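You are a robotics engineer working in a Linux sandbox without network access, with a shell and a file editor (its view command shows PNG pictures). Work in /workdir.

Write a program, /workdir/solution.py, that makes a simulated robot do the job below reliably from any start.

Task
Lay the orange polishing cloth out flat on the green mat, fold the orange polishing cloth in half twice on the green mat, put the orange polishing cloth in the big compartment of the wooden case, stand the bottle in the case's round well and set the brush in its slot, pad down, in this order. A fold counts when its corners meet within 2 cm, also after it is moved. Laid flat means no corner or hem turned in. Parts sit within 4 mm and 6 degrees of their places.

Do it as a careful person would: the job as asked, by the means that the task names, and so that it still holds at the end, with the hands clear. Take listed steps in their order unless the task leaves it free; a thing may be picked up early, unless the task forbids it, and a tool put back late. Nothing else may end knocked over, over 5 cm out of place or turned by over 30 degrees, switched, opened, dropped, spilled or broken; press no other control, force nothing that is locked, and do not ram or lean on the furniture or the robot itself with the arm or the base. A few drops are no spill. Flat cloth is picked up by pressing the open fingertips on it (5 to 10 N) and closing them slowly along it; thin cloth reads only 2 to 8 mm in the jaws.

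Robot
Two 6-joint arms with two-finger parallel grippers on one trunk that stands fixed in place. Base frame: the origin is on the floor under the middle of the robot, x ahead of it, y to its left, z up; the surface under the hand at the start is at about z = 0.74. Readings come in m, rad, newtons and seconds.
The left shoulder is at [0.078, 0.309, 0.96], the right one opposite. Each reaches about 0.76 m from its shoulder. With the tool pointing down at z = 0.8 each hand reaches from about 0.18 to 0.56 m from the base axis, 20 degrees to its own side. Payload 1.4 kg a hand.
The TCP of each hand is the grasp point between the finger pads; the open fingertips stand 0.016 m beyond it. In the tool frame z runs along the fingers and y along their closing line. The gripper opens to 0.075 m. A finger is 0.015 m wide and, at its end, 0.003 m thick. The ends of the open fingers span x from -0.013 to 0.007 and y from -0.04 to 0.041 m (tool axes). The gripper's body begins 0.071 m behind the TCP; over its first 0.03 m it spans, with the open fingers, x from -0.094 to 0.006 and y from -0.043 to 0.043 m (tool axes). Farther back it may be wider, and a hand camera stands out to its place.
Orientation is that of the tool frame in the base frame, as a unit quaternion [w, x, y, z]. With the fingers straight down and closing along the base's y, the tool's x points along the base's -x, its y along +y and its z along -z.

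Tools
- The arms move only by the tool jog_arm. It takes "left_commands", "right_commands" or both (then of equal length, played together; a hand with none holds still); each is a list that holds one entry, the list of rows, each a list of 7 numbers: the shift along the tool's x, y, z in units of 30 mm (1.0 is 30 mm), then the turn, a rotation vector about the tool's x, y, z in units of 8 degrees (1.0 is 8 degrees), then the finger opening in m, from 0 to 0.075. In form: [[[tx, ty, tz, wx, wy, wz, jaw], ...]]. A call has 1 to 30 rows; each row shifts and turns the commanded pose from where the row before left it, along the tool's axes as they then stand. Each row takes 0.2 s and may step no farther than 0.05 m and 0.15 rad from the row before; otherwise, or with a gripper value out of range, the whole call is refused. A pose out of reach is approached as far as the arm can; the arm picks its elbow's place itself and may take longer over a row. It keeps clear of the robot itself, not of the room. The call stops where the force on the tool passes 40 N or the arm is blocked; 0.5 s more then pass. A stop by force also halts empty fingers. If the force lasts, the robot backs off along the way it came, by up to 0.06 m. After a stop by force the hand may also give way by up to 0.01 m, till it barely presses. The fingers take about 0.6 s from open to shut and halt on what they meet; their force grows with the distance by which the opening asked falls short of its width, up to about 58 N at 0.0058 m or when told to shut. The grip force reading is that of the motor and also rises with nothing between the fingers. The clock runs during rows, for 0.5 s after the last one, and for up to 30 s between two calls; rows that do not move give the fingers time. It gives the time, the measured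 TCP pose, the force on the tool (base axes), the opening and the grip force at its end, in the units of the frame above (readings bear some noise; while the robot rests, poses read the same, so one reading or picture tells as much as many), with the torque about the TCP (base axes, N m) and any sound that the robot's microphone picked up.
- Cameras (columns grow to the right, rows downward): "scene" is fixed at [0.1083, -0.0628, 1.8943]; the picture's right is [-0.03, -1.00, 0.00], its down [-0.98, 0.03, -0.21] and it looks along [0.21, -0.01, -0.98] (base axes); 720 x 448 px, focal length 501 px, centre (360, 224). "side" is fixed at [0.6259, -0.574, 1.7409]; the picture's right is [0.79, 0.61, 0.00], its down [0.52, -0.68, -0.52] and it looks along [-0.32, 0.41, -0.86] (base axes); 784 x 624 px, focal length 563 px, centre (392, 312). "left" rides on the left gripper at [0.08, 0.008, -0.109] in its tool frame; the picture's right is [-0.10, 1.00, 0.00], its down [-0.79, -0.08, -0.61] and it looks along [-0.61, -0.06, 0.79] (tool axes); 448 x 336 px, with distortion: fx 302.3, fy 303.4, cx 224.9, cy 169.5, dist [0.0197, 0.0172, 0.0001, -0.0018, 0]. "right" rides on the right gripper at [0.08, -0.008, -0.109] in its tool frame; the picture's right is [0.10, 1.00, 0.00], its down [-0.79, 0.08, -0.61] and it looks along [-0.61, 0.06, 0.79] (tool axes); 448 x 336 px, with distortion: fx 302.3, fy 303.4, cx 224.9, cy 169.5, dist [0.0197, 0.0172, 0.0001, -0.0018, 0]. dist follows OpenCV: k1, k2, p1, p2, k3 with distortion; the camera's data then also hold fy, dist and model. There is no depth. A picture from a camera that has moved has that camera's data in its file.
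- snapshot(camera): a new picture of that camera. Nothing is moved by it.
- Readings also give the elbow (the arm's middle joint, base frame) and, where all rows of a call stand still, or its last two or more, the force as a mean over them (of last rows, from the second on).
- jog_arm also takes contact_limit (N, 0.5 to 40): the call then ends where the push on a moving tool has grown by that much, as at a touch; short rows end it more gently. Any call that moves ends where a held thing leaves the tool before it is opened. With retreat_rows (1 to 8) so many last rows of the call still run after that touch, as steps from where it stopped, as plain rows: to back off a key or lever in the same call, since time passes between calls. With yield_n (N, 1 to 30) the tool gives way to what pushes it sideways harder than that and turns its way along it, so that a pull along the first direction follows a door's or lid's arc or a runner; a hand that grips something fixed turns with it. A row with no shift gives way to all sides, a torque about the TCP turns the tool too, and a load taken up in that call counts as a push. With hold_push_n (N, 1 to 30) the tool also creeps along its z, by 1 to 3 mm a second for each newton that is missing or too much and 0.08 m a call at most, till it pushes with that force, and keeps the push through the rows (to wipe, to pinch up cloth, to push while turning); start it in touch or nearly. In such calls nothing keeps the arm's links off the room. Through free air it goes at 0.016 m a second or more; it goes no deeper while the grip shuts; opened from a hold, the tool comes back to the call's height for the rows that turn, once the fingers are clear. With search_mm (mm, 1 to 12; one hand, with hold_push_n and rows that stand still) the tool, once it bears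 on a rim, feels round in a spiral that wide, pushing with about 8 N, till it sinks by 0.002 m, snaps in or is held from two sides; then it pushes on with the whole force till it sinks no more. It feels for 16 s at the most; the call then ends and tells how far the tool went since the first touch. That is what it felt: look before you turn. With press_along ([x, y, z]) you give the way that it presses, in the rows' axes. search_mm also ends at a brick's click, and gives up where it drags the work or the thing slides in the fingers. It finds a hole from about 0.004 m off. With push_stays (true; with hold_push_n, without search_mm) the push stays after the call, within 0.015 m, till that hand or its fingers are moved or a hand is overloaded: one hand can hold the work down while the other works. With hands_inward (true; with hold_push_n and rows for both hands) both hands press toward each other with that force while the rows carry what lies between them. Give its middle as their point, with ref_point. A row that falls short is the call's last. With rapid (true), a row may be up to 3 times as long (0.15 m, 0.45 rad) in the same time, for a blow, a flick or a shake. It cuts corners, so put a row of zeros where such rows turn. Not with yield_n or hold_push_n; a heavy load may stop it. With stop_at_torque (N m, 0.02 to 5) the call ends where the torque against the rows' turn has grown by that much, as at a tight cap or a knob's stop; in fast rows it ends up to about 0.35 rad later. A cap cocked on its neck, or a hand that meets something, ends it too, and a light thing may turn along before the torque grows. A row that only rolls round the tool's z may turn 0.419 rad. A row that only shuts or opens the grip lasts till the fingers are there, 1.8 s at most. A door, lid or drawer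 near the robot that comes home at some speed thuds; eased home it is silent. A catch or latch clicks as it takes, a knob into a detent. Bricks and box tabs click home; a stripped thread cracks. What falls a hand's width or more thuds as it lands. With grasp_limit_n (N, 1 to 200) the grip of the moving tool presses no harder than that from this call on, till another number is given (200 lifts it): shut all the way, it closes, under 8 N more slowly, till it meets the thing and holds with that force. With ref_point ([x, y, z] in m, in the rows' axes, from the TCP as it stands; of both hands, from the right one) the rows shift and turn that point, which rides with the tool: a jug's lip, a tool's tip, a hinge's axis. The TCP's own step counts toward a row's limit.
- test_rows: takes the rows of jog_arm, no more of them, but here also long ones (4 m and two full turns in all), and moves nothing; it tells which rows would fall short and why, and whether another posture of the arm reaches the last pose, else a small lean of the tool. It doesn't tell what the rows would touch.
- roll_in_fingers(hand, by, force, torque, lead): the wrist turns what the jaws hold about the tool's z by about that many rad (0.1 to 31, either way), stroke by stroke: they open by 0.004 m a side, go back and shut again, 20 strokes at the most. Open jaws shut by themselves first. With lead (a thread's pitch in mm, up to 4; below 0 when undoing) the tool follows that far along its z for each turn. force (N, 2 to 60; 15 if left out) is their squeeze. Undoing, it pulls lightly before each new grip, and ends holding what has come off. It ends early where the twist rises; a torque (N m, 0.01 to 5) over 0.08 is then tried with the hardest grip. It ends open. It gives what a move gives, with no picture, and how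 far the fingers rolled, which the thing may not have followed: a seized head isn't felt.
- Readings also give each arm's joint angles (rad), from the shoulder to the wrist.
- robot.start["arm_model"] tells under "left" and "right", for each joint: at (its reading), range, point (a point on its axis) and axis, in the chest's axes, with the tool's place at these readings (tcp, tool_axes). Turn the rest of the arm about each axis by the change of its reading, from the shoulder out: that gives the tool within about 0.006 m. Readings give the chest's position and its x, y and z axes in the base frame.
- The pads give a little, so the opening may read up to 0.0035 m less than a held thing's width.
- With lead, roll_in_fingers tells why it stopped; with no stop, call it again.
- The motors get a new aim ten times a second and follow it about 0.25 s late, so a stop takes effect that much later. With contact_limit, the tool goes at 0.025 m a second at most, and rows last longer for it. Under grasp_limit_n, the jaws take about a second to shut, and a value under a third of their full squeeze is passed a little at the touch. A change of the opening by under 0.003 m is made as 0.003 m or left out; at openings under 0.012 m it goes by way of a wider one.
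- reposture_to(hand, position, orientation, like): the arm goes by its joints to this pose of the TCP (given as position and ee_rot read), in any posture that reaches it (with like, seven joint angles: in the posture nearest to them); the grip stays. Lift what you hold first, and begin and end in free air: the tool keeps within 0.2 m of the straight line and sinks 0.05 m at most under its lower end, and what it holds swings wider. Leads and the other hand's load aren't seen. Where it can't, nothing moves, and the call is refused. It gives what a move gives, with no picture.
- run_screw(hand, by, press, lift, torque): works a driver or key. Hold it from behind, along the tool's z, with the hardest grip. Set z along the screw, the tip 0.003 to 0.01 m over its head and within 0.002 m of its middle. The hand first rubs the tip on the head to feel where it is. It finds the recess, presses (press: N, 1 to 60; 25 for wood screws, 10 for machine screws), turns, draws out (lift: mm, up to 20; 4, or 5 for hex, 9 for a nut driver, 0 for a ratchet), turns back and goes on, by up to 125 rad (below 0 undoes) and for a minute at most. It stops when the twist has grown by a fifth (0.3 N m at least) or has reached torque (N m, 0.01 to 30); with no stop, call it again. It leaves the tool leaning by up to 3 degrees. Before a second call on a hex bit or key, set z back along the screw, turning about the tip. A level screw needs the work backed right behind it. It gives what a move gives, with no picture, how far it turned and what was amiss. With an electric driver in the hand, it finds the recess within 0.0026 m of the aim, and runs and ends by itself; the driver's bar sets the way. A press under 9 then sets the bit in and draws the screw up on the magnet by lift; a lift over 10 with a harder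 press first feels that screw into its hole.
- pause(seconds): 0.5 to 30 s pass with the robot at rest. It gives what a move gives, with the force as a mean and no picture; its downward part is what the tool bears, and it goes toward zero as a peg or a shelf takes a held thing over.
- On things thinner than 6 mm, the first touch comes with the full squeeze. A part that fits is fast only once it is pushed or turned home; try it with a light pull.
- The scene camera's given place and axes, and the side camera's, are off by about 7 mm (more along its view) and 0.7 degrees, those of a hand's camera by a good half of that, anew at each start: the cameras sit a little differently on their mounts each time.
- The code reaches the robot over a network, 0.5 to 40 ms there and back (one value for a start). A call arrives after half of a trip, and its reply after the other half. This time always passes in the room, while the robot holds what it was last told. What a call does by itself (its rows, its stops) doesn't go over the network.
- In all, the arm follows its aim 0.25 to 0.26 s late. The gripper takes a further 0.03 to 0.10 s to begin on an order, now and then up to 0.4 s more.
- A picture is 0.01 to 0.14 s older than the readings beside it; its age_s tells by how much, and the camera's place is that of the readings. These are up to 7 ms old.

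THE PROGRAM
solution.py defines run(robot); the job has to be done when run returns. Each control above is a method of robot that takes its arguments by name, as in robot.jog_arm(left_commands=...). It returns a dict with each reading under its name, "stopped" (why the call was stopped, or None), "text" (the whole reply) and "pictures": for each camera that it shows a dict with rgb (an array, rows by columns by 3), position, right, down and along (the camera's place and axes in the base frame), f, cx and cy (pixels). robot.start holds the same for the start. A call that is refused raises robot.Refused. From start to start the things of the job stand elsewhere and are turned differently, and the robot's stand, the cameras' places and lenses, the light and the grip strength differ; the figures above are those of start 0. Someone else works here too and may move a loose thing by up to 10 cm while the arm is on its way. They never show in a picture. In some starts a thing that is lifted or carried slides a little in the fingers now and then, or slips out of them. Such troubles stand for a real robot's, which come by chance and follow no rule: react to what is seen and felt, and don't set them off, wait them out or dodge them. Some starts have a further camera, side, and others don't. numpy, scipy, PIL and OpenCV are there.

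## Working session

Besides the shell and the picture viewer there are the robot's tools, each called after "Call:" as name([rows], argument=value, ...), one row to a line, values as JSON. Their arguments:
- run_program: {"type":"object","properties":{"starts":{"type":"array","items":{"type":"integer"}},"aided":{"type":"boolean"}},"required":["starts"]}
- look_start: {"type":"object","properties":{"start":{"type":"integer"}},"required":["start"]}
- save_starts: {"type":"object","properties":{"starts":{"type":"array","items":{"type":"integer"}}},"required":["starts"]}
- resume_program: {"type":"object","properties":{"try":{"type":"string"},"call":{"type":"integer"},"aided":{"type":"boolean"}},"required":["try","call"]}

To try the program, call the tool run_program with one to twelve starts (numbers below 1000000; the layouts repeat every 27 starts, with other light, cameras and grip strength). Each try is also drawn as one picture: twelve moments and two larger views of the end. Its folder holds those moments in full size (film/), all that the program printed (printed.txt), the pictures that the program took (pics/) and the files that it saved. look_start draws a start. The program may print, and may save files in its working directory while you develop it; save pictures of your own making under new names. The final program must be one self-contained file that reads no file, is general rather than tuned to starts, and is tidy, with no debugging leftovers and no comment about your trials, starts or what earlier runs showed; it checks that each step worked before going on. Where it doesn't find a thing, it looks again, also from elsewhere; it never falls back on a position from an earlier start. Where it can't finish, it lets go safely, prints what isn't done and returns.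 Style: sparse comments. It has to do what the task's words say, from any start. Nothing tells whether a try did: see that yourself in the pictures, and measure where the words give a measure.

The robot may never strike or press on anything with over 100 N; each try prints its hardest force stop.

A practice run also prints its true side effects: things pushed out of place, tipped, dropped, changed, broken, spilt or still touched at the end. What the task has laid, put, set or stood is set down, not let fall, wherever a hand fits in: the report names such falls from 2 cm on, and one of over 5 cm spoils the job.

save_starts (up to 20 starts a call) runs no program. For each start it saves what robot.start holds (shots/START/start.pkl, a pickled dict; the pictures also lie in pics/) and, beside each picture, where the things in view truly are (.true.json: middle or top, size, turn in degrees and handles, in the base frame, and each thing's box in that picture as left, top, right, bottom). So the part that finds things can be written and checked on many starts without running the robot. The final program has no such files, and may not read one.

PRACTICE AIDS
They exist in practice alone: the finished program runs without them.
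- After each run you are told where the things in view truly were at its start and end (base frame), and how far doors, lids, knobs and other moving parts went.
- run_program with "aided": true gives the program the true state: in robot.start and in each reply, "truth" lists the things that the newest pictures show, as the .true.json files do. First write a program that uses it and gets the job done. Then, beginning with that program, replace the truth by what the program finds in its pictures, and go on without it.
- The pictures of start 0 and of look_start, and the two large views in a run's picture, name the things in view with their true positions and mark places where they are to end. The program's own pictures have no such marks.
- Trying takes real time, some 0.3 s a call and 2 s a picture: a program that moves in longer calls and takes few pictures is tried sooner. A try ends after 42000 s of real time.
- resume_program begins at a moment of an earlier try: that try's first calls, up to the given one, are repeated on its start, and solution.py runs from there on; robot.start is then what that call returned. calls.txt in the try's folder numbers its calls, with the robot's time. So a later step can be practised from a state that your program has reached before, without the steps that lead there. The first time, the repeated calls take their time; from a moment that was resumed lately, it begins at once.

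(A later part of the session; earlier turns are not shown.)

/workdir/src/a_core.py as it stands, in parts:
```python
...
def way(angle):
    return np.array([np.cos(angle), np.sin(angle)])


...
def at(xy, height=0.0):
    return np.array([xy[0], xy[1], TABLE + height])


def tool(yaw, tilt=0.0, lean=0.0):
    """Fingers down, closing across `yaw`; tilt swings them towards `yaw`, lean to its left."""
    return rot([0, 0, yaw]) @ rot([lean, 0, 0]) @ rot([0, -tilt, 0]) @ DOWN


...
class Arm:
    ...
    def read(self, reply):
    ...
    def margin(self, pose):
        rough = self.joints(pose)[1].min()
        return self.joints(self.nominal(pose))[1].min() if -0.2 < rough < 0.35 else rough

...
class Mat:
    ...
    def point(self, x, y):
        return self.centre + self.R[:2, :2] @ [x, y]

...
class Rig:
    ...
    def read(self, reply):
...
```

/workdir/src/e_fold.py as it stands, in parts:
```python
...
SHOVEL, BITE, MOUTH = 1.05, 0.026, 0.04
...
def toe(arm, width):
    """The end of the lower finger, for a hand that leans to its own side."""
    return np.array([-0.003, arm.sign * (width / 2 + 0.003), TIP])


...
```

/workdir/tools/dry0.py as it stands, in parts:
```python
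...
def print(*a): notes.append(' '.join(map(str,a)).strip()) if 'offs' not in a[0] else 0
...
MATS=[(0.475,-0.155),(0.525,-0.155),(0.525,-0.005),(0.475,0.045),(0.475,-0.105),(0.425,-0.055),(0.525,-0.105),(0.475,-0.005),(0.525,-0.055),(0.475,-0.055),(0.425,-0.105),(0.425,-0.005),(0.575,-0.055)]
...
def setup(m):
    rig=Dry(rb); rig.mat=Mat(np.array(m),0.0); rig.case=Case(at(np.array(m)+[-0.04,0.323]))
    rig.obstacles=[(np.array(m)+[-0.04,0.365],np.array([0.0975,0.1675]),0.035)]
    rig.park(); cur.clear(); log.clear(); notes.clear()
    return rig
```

```bash
cd /workdir; for d in runs/*; do n=${d#runs/}; n=${n%%_*}; if [ $((10#$n)) -lt 241 ]; then find $d -name '*.pkl' ! -name state.pkl -delete; fi; done; du -sh runs; cat tools/dry0.py tools/ed.py; cat tools/lib.py | head -3
```

```text
4.8G	runs
import sys,pickle,numpy as np,re
src=''.join(open(f'/workdir/src/{p}.py').read() for p in 'a_core b_hands c_see d_spread e_fold f_things g_stow'.split())
exec(src)
import builtins
notes=[]; V=1
def print(*a): notes.append(' '.join(map(str,a)).strip()) if 'offs' not in a[0] else 0
def all3(*a): pass
def shot(*a): pass
def gauge(*a): pass
def mm(v): return np.round(np.asarray(v)*1000).astype(int).tolist()
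last=[]
def keep(*a,**k): pass
def check_unmoved(*a): return True
def must(ok,what=''):
    if not ok: notes.append('MUST '+what)
start=pickle.load(open('/workdir/shots/0/start.pkl','rb'))
class RB: pass
rb=RB(); rb.start=start
MATS=[(0.475,-0.155),(0.525,-0.155),(0.525,-0.005),(0.475,0.045),(0.475,-0.105),(0.425,-0.055),(0.525,-0.105),(0.475,-0.005),(0.525,-0.055),(0.475,-0.055),(0.425,-0.105),(0.425,-0.005),(0.575,-0.055)]
log=[]; cur=[]; full={}
def say(rig,what,*a,**k):
    if cur:
        c=np.array(cur); full[what]=c; log.append((what,c[:,0].min(),c[:,1].min(),c[:,2].min(),c[:,3].min())); cur.clear()
class Dry(Rig):
    def look(s,c): pass
    def send(s,plan,**o):
        for i in range(max(map(len,plan.values()))):
            for a,st in plan.items():
                a.command,a.jaw=st[min(i,len(st)-1)]; a.reading=a.command; a.width=max(a.jaw,0.002)
            cur.append([*(a.joints(a.command)[1].min() if a in plan else 9 for a in s.arms),apart({a:a.aim for a in s.arms}),min(clearance(s,raised(a.aim,0.006+max(0,-(a.aim[0]+a.aim[1]@POINT)[2]+TABLE))).min()>-0.005 for a in s.arms)])
        return True
class Sh:
    def __init__(s,c,yaw,size):
        s.c,s.yaw=np.array(c),yaw; last.append(s); h=np.array(size)/2
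        t=np.linspace(-1,1,30); s.ring=s.c+np.vstack([np.c_[t*h[0],0*t+k*h[1]] for k in(1,-1)]+[np.c_[0*t+k*h[0],t*h[1]] for k in (1,-1)])@rot([0,0,yaw])[:2,:2].T
    def box(s): return {k:s.c+rot([0,0,s.yaw])[:2,:2]@(np.array(k)*0.125) for k in product((1,-1),repeat=2)},0
    def misfit(s,size): return s.c,s.yaw,0.003
def setup(m):
    rig=Dry(rb); rig.mat=Mat(np.array(m),0.0); rig.case=Case(at(np.array(m)+[-0.04,0.323]))
    rig.obstacles=[(np.array(m)+[-0.04,0.365],np.array([0.0975,0.1675]),0.035)]
    rig.park(); cur.clear(); log.clear(); notes.clear()
    return rig
def sub(f,a,b):
    f='/workdir/src/'+f+'.py'; s=open(f).read(); assert s.count(a)==1,(f,a,s.count(a)); open(f,'w').write(s.replace(a,b))
def cut(f,a,b,new):
    f='/workdir/src/'+f+'.py'; s=open(f).read(); i=s.index(a); j=s.index(b,i) if b else len(s); open(f,'w').write(s[:i]+new+s[j:])
import pickle,glob
_s=''.join(open('/workdir/src/%s.py'%p).read() for p in 'a_core b_hands c_see d_spread e_fold f_things g_stow'.split())
exec(_s)
```

```bash
cd /workdir; sed -n '/^class Rig/,$p' src/a_core.py; sed -n '1,45p' src/a_core.py
```

```text
class Rig:
    """Both arms and all cameras, in the frame that the mat defines."""

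    def __init__(self, robot):
        self.robot = robot
        self.left, self.right = self.arms = [Arm(side, robot.start) for side in ("left", "right")]
        self.fixed = {name: None for name in ("scene", "side") if name in robot.start["pictures"]}
        self.mat = self.edge = self.case = None
        self.wood = {}
        self.obstacles = []
        self.curl = 0.003

    def other(self, arm):
        return self.left if arm is self.right else self.right

    def read(self, reply):
        for arm in self.arms:
            arm.read(reply)
        slipped = "left the tool" in (reply["stopped"] or "")
        for arm in self.arms:
            if arm.holding and arm.width < arm.holding or slipped and arm.holding == SOLID:
                arm.holding = 0.0
                raise Setback("the %s hand lost its hold" % arm.side)

    def jog(self, steps, **options):
        """Plays the first steps in one call; returns how many are behind it, and why it ended early if it did."""
        rows, done, after = {arm: [] for arm in steps[0]}, 0, []
        while done < len(steps) and len(after) < 30:
            parts = 1
            for arm, ((p, R), _) in steps[done].items():
                p0, R0 = arm.command
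                length = max(norm(p - p0) / 0.048, norm(rotvec(R0.T @ R)) / 0.145)
                parts = max(parts, np.ceil(length / (3 if options.get("rapid") else 1)))
            for arm, (pose, arm.jaw) in steps[done].items():
                (p0, R0), (p, R) = arm.command, blend(arm.command, pose, 1 / parts)
                row = np.r_[R0.T @ (p - p0) / 0.03, np.degrees(rotvec(R0.T @ R)) / 8]
                rows[arm].append([*np.where(np.abs(row) < 1e-6, 0, row).tolist(), float(arm.jaw)])
                arm.command = p, R
            done += parts == 1
            after.append((done, {arm: arm.command for arm in rows}))
        reply = self.robot.jog_arm(**{arm.side + "_commands": [rows[arm]] for arm in rows}, **options)
        halt = reply["stopped"] or "".join(re.findall(r".*out of reach.*", reply["text"]))
        if halt:
            row = re.search(r"row (\d+)", halt)
            done, poses = after[min(int(row.group(1)), len(after)) - 1 if row else -1]
            for arm in rows:
                arm.read(reply)
                arm.command = arm.reading if reply["stopped"] or arm.side + " hand" in halt else poses[arm]
                arm.astray = True
        self.read(reply)
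        return done, halt

    def send(self, plan, **options):
        """Plays lists of (nominal pose, jaw); returns whether all of it was carried out, or very nearly."""
        steps = [{arm: own[min(i, len(own) - 1)] for arm, own in plan.items()}
                 for i in range(max(len(own) for own in plan.values()))]
        halts = 0
        while steps:
            done, halt = self.jog(steps, **options)
            if halt:
                halts += 1
                short = [float(metres) for metres in re.findall(r"short by ([\d.]+) m", halt)]
                if halts > 6 or "left the tool" not in halt and max(short, default=1) > 0.02:
                    return False
                done = done if short else max(done - 1, 0)
            steps = steps[done:]
        return True

    def move(self, goals, speed=0.2, jaw=None, rest=0, **options):
        """Takes each arm through its list of true poses, all in step, on straight lines."""
        goals = {arm: [poses] if isinstance(poses, tuple) else poses for arm, poses in goals.items()}
        plan = {arm: [] for arm in goals}
        last = {arm: arm.aim for arm in goals}
        for i in range(max(len(poses) for poses in goals.values())):
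            ends = {arm: poses[min(i, len(poses) - 1)] for arm, poses in goals.items()}
            count = max(max(norm(ends[a][0] - last[a][0]) / (0.2 * min(speed, 0.21)),
                            norm(rotvec(last[a][1].T @ ends[a][1])) / min(0.125, speed)) for a in goals)
            count = max(1, int(np.ceil(count)))
            for arm in goals:
                width = arm.jaw if jaw is None else jaw
                plan[arm] += [(arm.nominal(blend(last[arm], ends[arm], (k + 1) / count)), width)
                              for k in range(count)]
            last = ends
        for steps in plan.values():
            steps += steps[-1:] * rest
        return self.send(plan, **options)

    def swing(self, goals, jaw=None, rest=1):
        """Like move, but through free air by the joints, so that no pose on the way is out of reach."""
        spans = {arm: (arm.joints(arm.command)[0], arm.joints(arm.nominal(pose))[0]) for arm, pose in goals.items()}
        count = 1
        for arm, (q0, q1) in spans.items():
            poses = [arm.chain(q0 + (q1 - q0) * t)[0] for t in np.linspace(0, 1, 9)]
            for (p0, R0), (p1, R1) in zip(poses, poses[1:]):
                count = max(count, int(np.ceil(8 * max(norm(p1 - p0) / 0.045, norm(rotvec(R0.T @ R1)) / 0.14))))
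        plan = {arm: [] for arm in spans}
        for (arm, (q0, q1)), k in product(spans.items(), range(count + rest)):
            p, R = arm.chain(q0 + (np.clip(q1, LOW + 0.02, HIGH - 0.02) - q0) * min(k + 1, count) / count)[0]
            lift = max(TABLE + 0.045 - p[2] - TIP * R[2, 2], 0)
            plan[arm].append(((p + lift * UP, R), arm.jaw if jaw is None else jaw))
        return self.send(plan)

    def grip(self, arms, jaw, rows=1, **options):
        return self.send({arm: [(arm.command, arm.jaw + (jaw - arm.jaw) * (k + 1) / rows) for k in range(rows)]
                          for arm in arms}, **options)

    def look(self, camera):
        name = camera.side if isinstance(camera, Arm) else camera
        view = View(self.robot.snapshot(camera=name)["pictures"][name])
        view.wood = self.wood.get(name)
        if isinstance(camera, Arm):
            camera.place(view)
            view.hidden[262:, 70:] = 1
            for side, part in product((1, -1), FINGER):
                view.hide(view.tool[0] + ((part + [0, camera.width / 2, 0]) * [1, side, 1]) @ view.tool[1].T)
        elif self.fixed[name] is not None:
            view.pos, view.R = self.fixed[name]
        return view

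    def overview(self):
        return [self.look(name) for name in self.fixed]

    def home(self, arm, aside=0.52):
        return np.r_[arm.base + 0.242 * way(aside * arm.sign), 0.98], tool((aside - 0.07) * arm.sign, 0.1)

    def park(self, *arms):
        """A halted call leaves the commanded pose in doubt; at home it is set anew."""
        arms = arms or self.arms
        if self.swing({arm: self.home(arm) for arm in arms}):
            for arm in (arm for arm in arms if arm.astray or norm(arm.reading[0] - arm.command[0]) > 0.015):
                x, y, z, w = Rotation.from_matrix(arm.command[1]).as_quat()
                with suppress(self.robot.Refused):
                    self.read(self.robot.reposture_to(hand=arm.side, position=arm.command[0].tolist(),
                                                      orientation=[w, x, y, z], like=np.insert(arm.q, 2, 0).tolist()))
                    arm.astray = False

    def survey_poses(self, arm, count):
        """Well spread poses from which the hand camera sees the edges of the mat."""
        options = []
        for yaw, tilt, lean, far in product(np.linspace(-1.2, 1.2, 9), np.linspace(-0.4, 0.5, 6),
                                            (-0.35, 0, 0.35), (0.33, 0.40, 0.47)):
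            R = tool(arm.bearing(self.mat.centre) + yaw, tilt, lean)
            sight = R @ unit([-0.4, 0, 0.9])
            p = at(self.mat.centre) - far * sight - R @ arm.lens
            q, slack = arm.joints((p, R))
            if slack.min() > 0.1 and sight[2] < -0.6 and p[2] > 0.9 and p[0] > 0.24 and p[1] * arm.sign > -0.14:
                options.append((q * [2, 1.5, 1.5, 1, 1.5, 0.7], (p, R)))
        chosen = [min(options, key=lambda o: o[0][5])]
        while len(chosen) < count:
            chosen.append(max(options, key=lambda o: min(norm(o[0] - c[0]) for c in chosen)))
        poses = [pose for _, pose in sorted(chosen, key=lambda o: o[0][5])]
        yaw = -arm.sign * arm.bearing(self.mat.centre)
        first, last = (arm.chain([yaw + 0.35 * s, 0.93, 0.63, 1.44, np.pi / 2 + 0.3 * s, 1.25 * s])[0] for s in (-1, 1))
        return [first, *poses, last]

    def calibrate(self):
        self.park()
        for aside in (0.75, 1.0, None):
            views = self.overview()
            self.mat = find_mat(views)
            if self.mat:
                break
            must(aside, "the mat is not to be seen")
            self.swing({arm: self.home(arm, aside) for arm in self.arms})
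        for name, view in zip(self.fixed, views):
            self.mat.align(view)
            self.fixed[name] = view.pos, view.R
            self.wood[name] = self.mat.table_colour([view])
        self.edge = self.mat.table_edge(views)
        for arm in self.arms:
            views = []
            for count in (8, 11, 14):
                for pose in self.survey_poses(arm, count):
                    self.swing({arm: pose})
                    views.append(self.look(arm))
                if arm.calibrate(views, self.mat):
                    break
            else:
                raise Failed("the %s hand's camera does not agree with the mat" % arm.side)
            self.wood[arm.side] = self.mat.table_colour(views)
            self.park(arm)
"""Spread, fold and pack the polishing cloth, then stow the bottle and the brush."""
import re
from collections import namedtuple
from contextlib import suppress
from itertools import chain, cycle, product

import cv2
import numpy as np
from scipy import ndimage as ndi
from scipy.optimize import least_squares
from scipy.spatial import ConvexHull
from scipy.spatial.transform import Rotation

TABLE = 0.74
MAT_HALF = np.array([0.15, 0.18])
OPEN = 0.075
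TIP = 0.016
UP = np.array([0.0, 0.0, 1.0])
DOWN = np.diag([-1.0, 1.0, -1.0])


class Failed(Exception):
    pass


class Setback(Failed):
    """A step went wrong in a way that another try may mend."""


def must(done, what="a move was cut short"):
    if not done:
        raise Setback(what)


# ---------------------------------------------------------------- geometry

def rot(v):
    return cv2.Rodrigues(np.array(v, float))[0]


def rotvec(R):
    return Rotation.from_matrix(R).as_rotvec()


def norm(v):
```

```bash
cd /workdir; sed -n '26,$p' src/g_stow.py
```

```text
def locate_case(rig):
    for views in vantages(rig):
        rig.case = find_case(rig, views)
        if rig.case:
            rig.obstacles = [(rig.case.point(TRAY_CENTRE), np.abs(rig.case.R[:2, :2]) @ TRAY_HALF, 0.035)]
            return views
    raise Failed("the case is not to be seen")


def locate(rig, kind):
    """The thing as the hand's camera shows it from close by."""
    find = find_bottle if kind is Bottle else find_brush
    for views in chain([locate_case(rig)], vantages(rig)):
        found = sorted((t for view in views for t in find(rig, view)), key=lambda t: -t.score - t.faintest)
        for thing in found[:2]:
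            tell(rig, 'coarse', thing)  # DEV
            view = inspect(rig, rig.left, thing.p + thing.R[:, 2] * 0.03)
            thing.fit(view, 0.006, 0.06)
            tell(rig, 'close', thing, view)  # DEV
            if thing.shows(view) or thing.fit(view, 0.005, 0.1, 0.005, 0.12).shows(view):
                return thing
    raise Failed("the %s is not to be seen" % kind.name)


def settle(rig, arm, pose, within, **options):
    """Goes to the pose and makes up for what the soft joints leave."""
    if not rig.move({arm: pose}, rest=1, **options):
        return False
    for _ in range(4):
        (p, R), miss = arm.aim, pose[0] - arm.pose[0]
        if norm(miss * [1, 1, 0.4]) < within or norm(miss) > 0.008:
            break
        rig.move({arm: (p + 0.8 * miss, R)}, rest=1)
    print('     settle', _, np.round((pose[0] - arm.pose[0]) * 1000, 1))  # DEV
    arrived = norm(pose[0] - arm.pose[0]) < 0.005
    arm.astray |= not arrived
    return arrived


def holding(thing, hold):
    """The tool's pose for this pose of the thing; `hold` is the tool's pose in the thing's frame."""
    return thing.p + thing.R @ hold[0], thing.R @ hold[1]


def hold_of(thing, pose):
    return thing.R.T @ (pose[0] - thing.p), thing.R.T @ pose[1]


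def held(kind, hold, pose):
    R = pose[1] @ hold[1].T
    return kind(pose[0] - R @ hold[0], R)


def raised(pose, height):
    return pose[0] + UP * height, pose[1]


def upright(rig, kind, xy, height):
    yaw = rig.left.bearing(xy) if kind is Bottle else wrap(heading(rig.case.R[:, 0]), np.pi)
    return kind(at(xy, height), rot([0, 0, yaw]))


def berth(rig, kind, height=FLOOR):
    return upright(rig, kind, rig.case.point(WELL if kind is Bottle else SLOT), height)


def route(rig, thing, detour):
    """Poses on the way to the berth; the detour leads low round the case instead of over the cloth."""
    kind, (x, y) = type(thing), rig.case.local(thing.p)
    if detour and kind is Bottle and (y > 0.135 or x > 0.11):
        low = 0.022 if support(rig, thing.p) or y < 0.23 and x < 0.11 else 0.012
        stops = [(x, y, low), (0.128, min(y, 0.25), low), (0.128, WELL[1], low), (0.128, WELL[1], 0.046)]
        stops = [upright(rig, kind, rig.case.point(stop[:2]), stop[2]) for stop in stops]
        return stops + [berth(rig, kind, 0.046)]
    return [kind(at(thing.p, 0.06), thing.R), berth(rig, kind, 0.06), berth(rig, kind, 0.046)]


def plan_grasp(rig, thing):
    """A hold, and a route, that the arm can keep from end to end."""
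    arm, kind = rig.left, type(thing)
    ahead = way(arm.bearing(thing.p))
    if kind is Bottle:
        side = unit(np.cross(thing.R[:, 2], np.r_[ahead, 0]))
        thing.R = np.c_[np.cross(side, thing.R[:, 2]), side, thing.R[:, 2]]
    elif thing.R[:2, 0] @ ahead < 0:
        thing.R = thing.R @ rot([0, 0, np.pi])
    for detour, most in ((True, 0.75), (False, 1.0)):
        stops = route(rig, thing, detour)
        for tilt in np.arange(0.3, most, 0.05):
            hold = UP * kind.handle, tool(0, tilt)
            if min(arm.margin(holding(t, hold)) for t in [thing, berth(rig, kind), *stops]) > 0.13:
                print('   tilt', tilt, detour)  # DEV
                return hold, detour
    raise Failed("the %s is out of reach" % kind.name)


def pick(rig, thing, hold):
    """Grips the thing, making sure on the way that it is still there; returns the hold as it came out."""
    arm = rig.left
    for back, go in ((0.075, rig.swing), (0.03, rig.move)):
        p, R = holding(thing, hold)
        go({arm: (p - R[:, 2] * back, R)}, jaw=thing.gap, rest=1)
        view = rig.look(arm)
        if not thing.refound(view, 0.004):
            return None
        tell(rig, 'near', thing, view)  # DEV
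    if not settle(rig, arm, holding(thing, hold), 0.0015, speed=0.06):
        return None
    rig.grip([arm], 0, 2, grasp_limit_n=25)
    print('   width', arm.width, arm.grip)  # DEV
    view = rig.look(arm)
    if not (0.026 < arm.width < 0.036 and thing.refound(view, 0.002)):
        return None
    tell(rig, 'gripped', thing, view)  # DEV
    arm.holding = SOLID
    return hold_of(thing, arm.pose)


def review(rig, kind, hold):
    """Looks at the held thing over its berth: corrects the case's pose and returns the hold as it now is."""
    view = rig.look(rig.left)
    tell(rig, 'expected', held(kind, hold, view.tool))  # DEV
    near, far = (held(kind, hold, view.tool).fit(view, 0.001 * k, 0.01 * (kind is Brush), 0.004 * k, 0.03 * k)
                 for k in (1, 3))
    thing = far if far.score > near.score + 0.08 else near
    tell(rig, 'carried', thing, view)  # DEV
    view.hide(thing.p + thing.bulk @ thing.R.T)
    rig.case.fit(view, 0.003, 0.005)
    tell(rig, 'case', rig.case)  # DEV
    return hold_of(thing, view.tool) if thing.shows(view) and rig.case.score > 0.3 else None


def leaning(goal, shift, height, roll, pitch):
    """The thing over its berth, its toe dipped and shifted towards the nearest walls."""
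    R = goal.R @ rot(goal.lean * [0, pitch, 0]) @ rot(goal.lean * [roll, 0, 0])
    toe = goal.p + goal.R @ (goal.toe - goal.play * shift) + UP * (goal.mouth - FLOOR + height)
    return type(goal)(toe - R @ goal.toe, R)


def insert(rig, kind, hold):
    """Dips one edge of the held thing into its berth, sets it against the wall, rights it and lets it down."""
    arm, goal, depth = rig.left, berth(rig, kind), kind.mouth - FLOOR
    above, entered = (-1, 0.003, 1, 1, 0), (0, -0.01, 0, 0, 1.2)
    settle(rig, arm, holding(leaning(goal, *above[:4]), hold), 0.001, speed=0.08)
    slack = (arm.aim[0] - arm.pose[0]) * [1, 1, 0]

    def follow(*path):
        steps = []
        for *stage, push in np.vstack([np.linspace(a, b, 4)[1:] for a, b in zip(path, path[1:])]):
            p, R = holding(leaning(goal, *stage), hold)
            steps.append((arm.pressing((p + slack * stage[3], R), push, -hold[0] @ hold[1]), 0))
        rig.send({arm: steps + steps[-1:]})
        print('      path', np.round(1000 * (held(kind, hold, arm.pose).p - goal.p), 1), arm.force)  # DEV
        return held(kind, hold, arm.pose).p[2] - goal.p[2]

    return (follow(above, (-1, -0.005, 1, 1, 1.2), (0.75, -0.006, 1, 1, 1.2), (0.65, -0.007, 0, 1, 1.2),
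                   (0.5, -0.009, 0, 0.3, 1.2), entered) < depth - 0.004
            and follow(entered, (-0.35, -depth - 0.004, 0, 0, 1.5)) < 0.004)


def withdraw(rig, kind):
    arm = rig.left
    arm.holding = 0.0
    rig.grip([arm], 0.041, 2, grasp_limit_n=200)
    rig.move({arm: raised(arm.pose, 0.03)}, speed=0.08)
    here = tip(arm)
    rig.move({arm: reach(rig, arm, here[:2], 0.13, facing(arm.aim[1]), np.arccos(-arm.aim[1][2, 2]))}, jaw=kind.gap)


def is_stowed(rig, kind):
    view = inspect(rig, rig.left, berth(rig, kind, 0.04).p)
    thing = berth(rig, kind)
    thing.sunk = kind.mouth - FLOOR
    shown = thing.fit(view, 0.004, 0.03 * (kind is Brush)).shows(view)
    tell(rig, 'end', thing, view)  # DEV
    view.hide(thing.p + thing.bulk @ thing.R.T)
    rig.case.fit(view, 0.004, 0.01)
    tell(rig, 'case', rig.case)  # DEV
    goal = berth(rig, kind)
    print('      off', np.round(1000 * (thing.p - goal.p), 1))  # DEV
    return shown and norm(thing.p - goal.p) < 0.0035 and (kind is Bottle or norm(thing.R[:, 0] - goal.R[:, 0]) < 0.07)


def stow(rig, kind):
    arm = rig.left
    for _ in range(8):
        thing = locate(rig, kind)
        if norm(thing.p - berth(rig, kind).p) < 0.008 and is_stowed(rig, kind):
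            return
        hold, detour = plan_grasp(rig, thing)
        try:
            hold = pick(rig, thing, hold)
            if hold:
                stops = route(rig, thing, detour)
                rig.move({arm: [holding(stop, hold) for stop in stops]}, speed=0.13, rest=1)
                say(rig, 'over')  # DEV
                for _ in range(3):
                    seen = review(rig, kind, hold)
                    if seen and insert(rig, kind, seen):
                        break
                    rig.move({arm: holding(berth(rig, kind, 0.046), seen or hold)}, speed=0.08, rest=1)
                else:
                    back = [holding(stop, seen or hold) for stop in stops[::-1] + [thing]]
                    rig.move({arm: back}, speed=0.13, rest=1)
        except Setback:
            print('SLIPPED')  # DEV
            hold = None
        withdraw(rig, kind)
        if hold and is_stowed(rig, kind):
            say(rig, 'stowed')  # DEV
            return
    raise Failed("the %s would not go into its place" % kind.name)
```

```bash
cd /workdir; cat > tools/dry21.py <<'E'
exec(open('/workdir/tools/dry0.py').read())
for m in MATS:
    rig=setup(m); arm=rig.left; out=[]
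    for dx,dy in ((0,0),(0.015,-0.015)):
      for yaw in (-0.3,-0.15,0,0.15,0.3):
        c=rig.mat.point(-0.045+dx,-0.005+dy); o=way(yaw+np.pi/2); R=tool(yaw,0,-SHOVEL)
        out.append('%5.2f'%arm.margin((at(c+(0.064-BITE)*o)-R@toe(arm,MOUTH),R)))
    builtins.print(m,*out)
E
python3 tools/dry21.py
```

```text
(0.475, -0.155)  0.09  0.39  0.64  0.84  0.83 -0.07  0.24  0.50  0.70  0.82
(0.525, -0.155) -0.31  0.04  0.32  0.55  0.74 -0.48 -0.12  0.16  0.41  0.60
(0.525, -0.005) -0.05  0.30  0.54  0.62  0.73 -0.19  0.18  0.51  0.64  0.75
(0.475, 0.045)  0.35  0.49  0.51  0.58  0.67  0.23  0.49  0.52  0.59  0.69
(0.475, -0.105)  0.22  0.54  0.67  0.79  0.89  0.07  0.40  0.66  0.80  0.89
(0.425, -0.055)  0.50  0.56  0.64  0.76  0.70  0.51  0.56  0.65  0.77  0.75
(0.525, -0.105) -0.17  0.18  0.47  0.70  0.89 -0.34  0.03  0.32  0.57  0.76
(0.475, -0.005)  0.35  0.50  0.56  0.64  0.76  0.22  0.51  0.57  0.66  0.78
(0.525, -0.055) -0.09  0.27  0.57  0.69  0.81 -0.24  0.13  0.44  0.69  0.82
(0.475, -0.055)  0.31  0.54  0.61  0.72  0.85  0.17  0.51  0.62  0.73  0.86
(0.425, -0.105)  0.53  0.61  0.71  0.84  0.72  0.44  0.61  0.72  0.85  0.79
(0.425, -0.005)  0.49  0.51  0.58  0.67  0.72  0.49  0.52  0.59  0.69  0.77
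(0.575, -0.055) -0.54 -0.14  0.20  0.49  0.71 -0.70 -0.29  0.06  0.35  0.59
```

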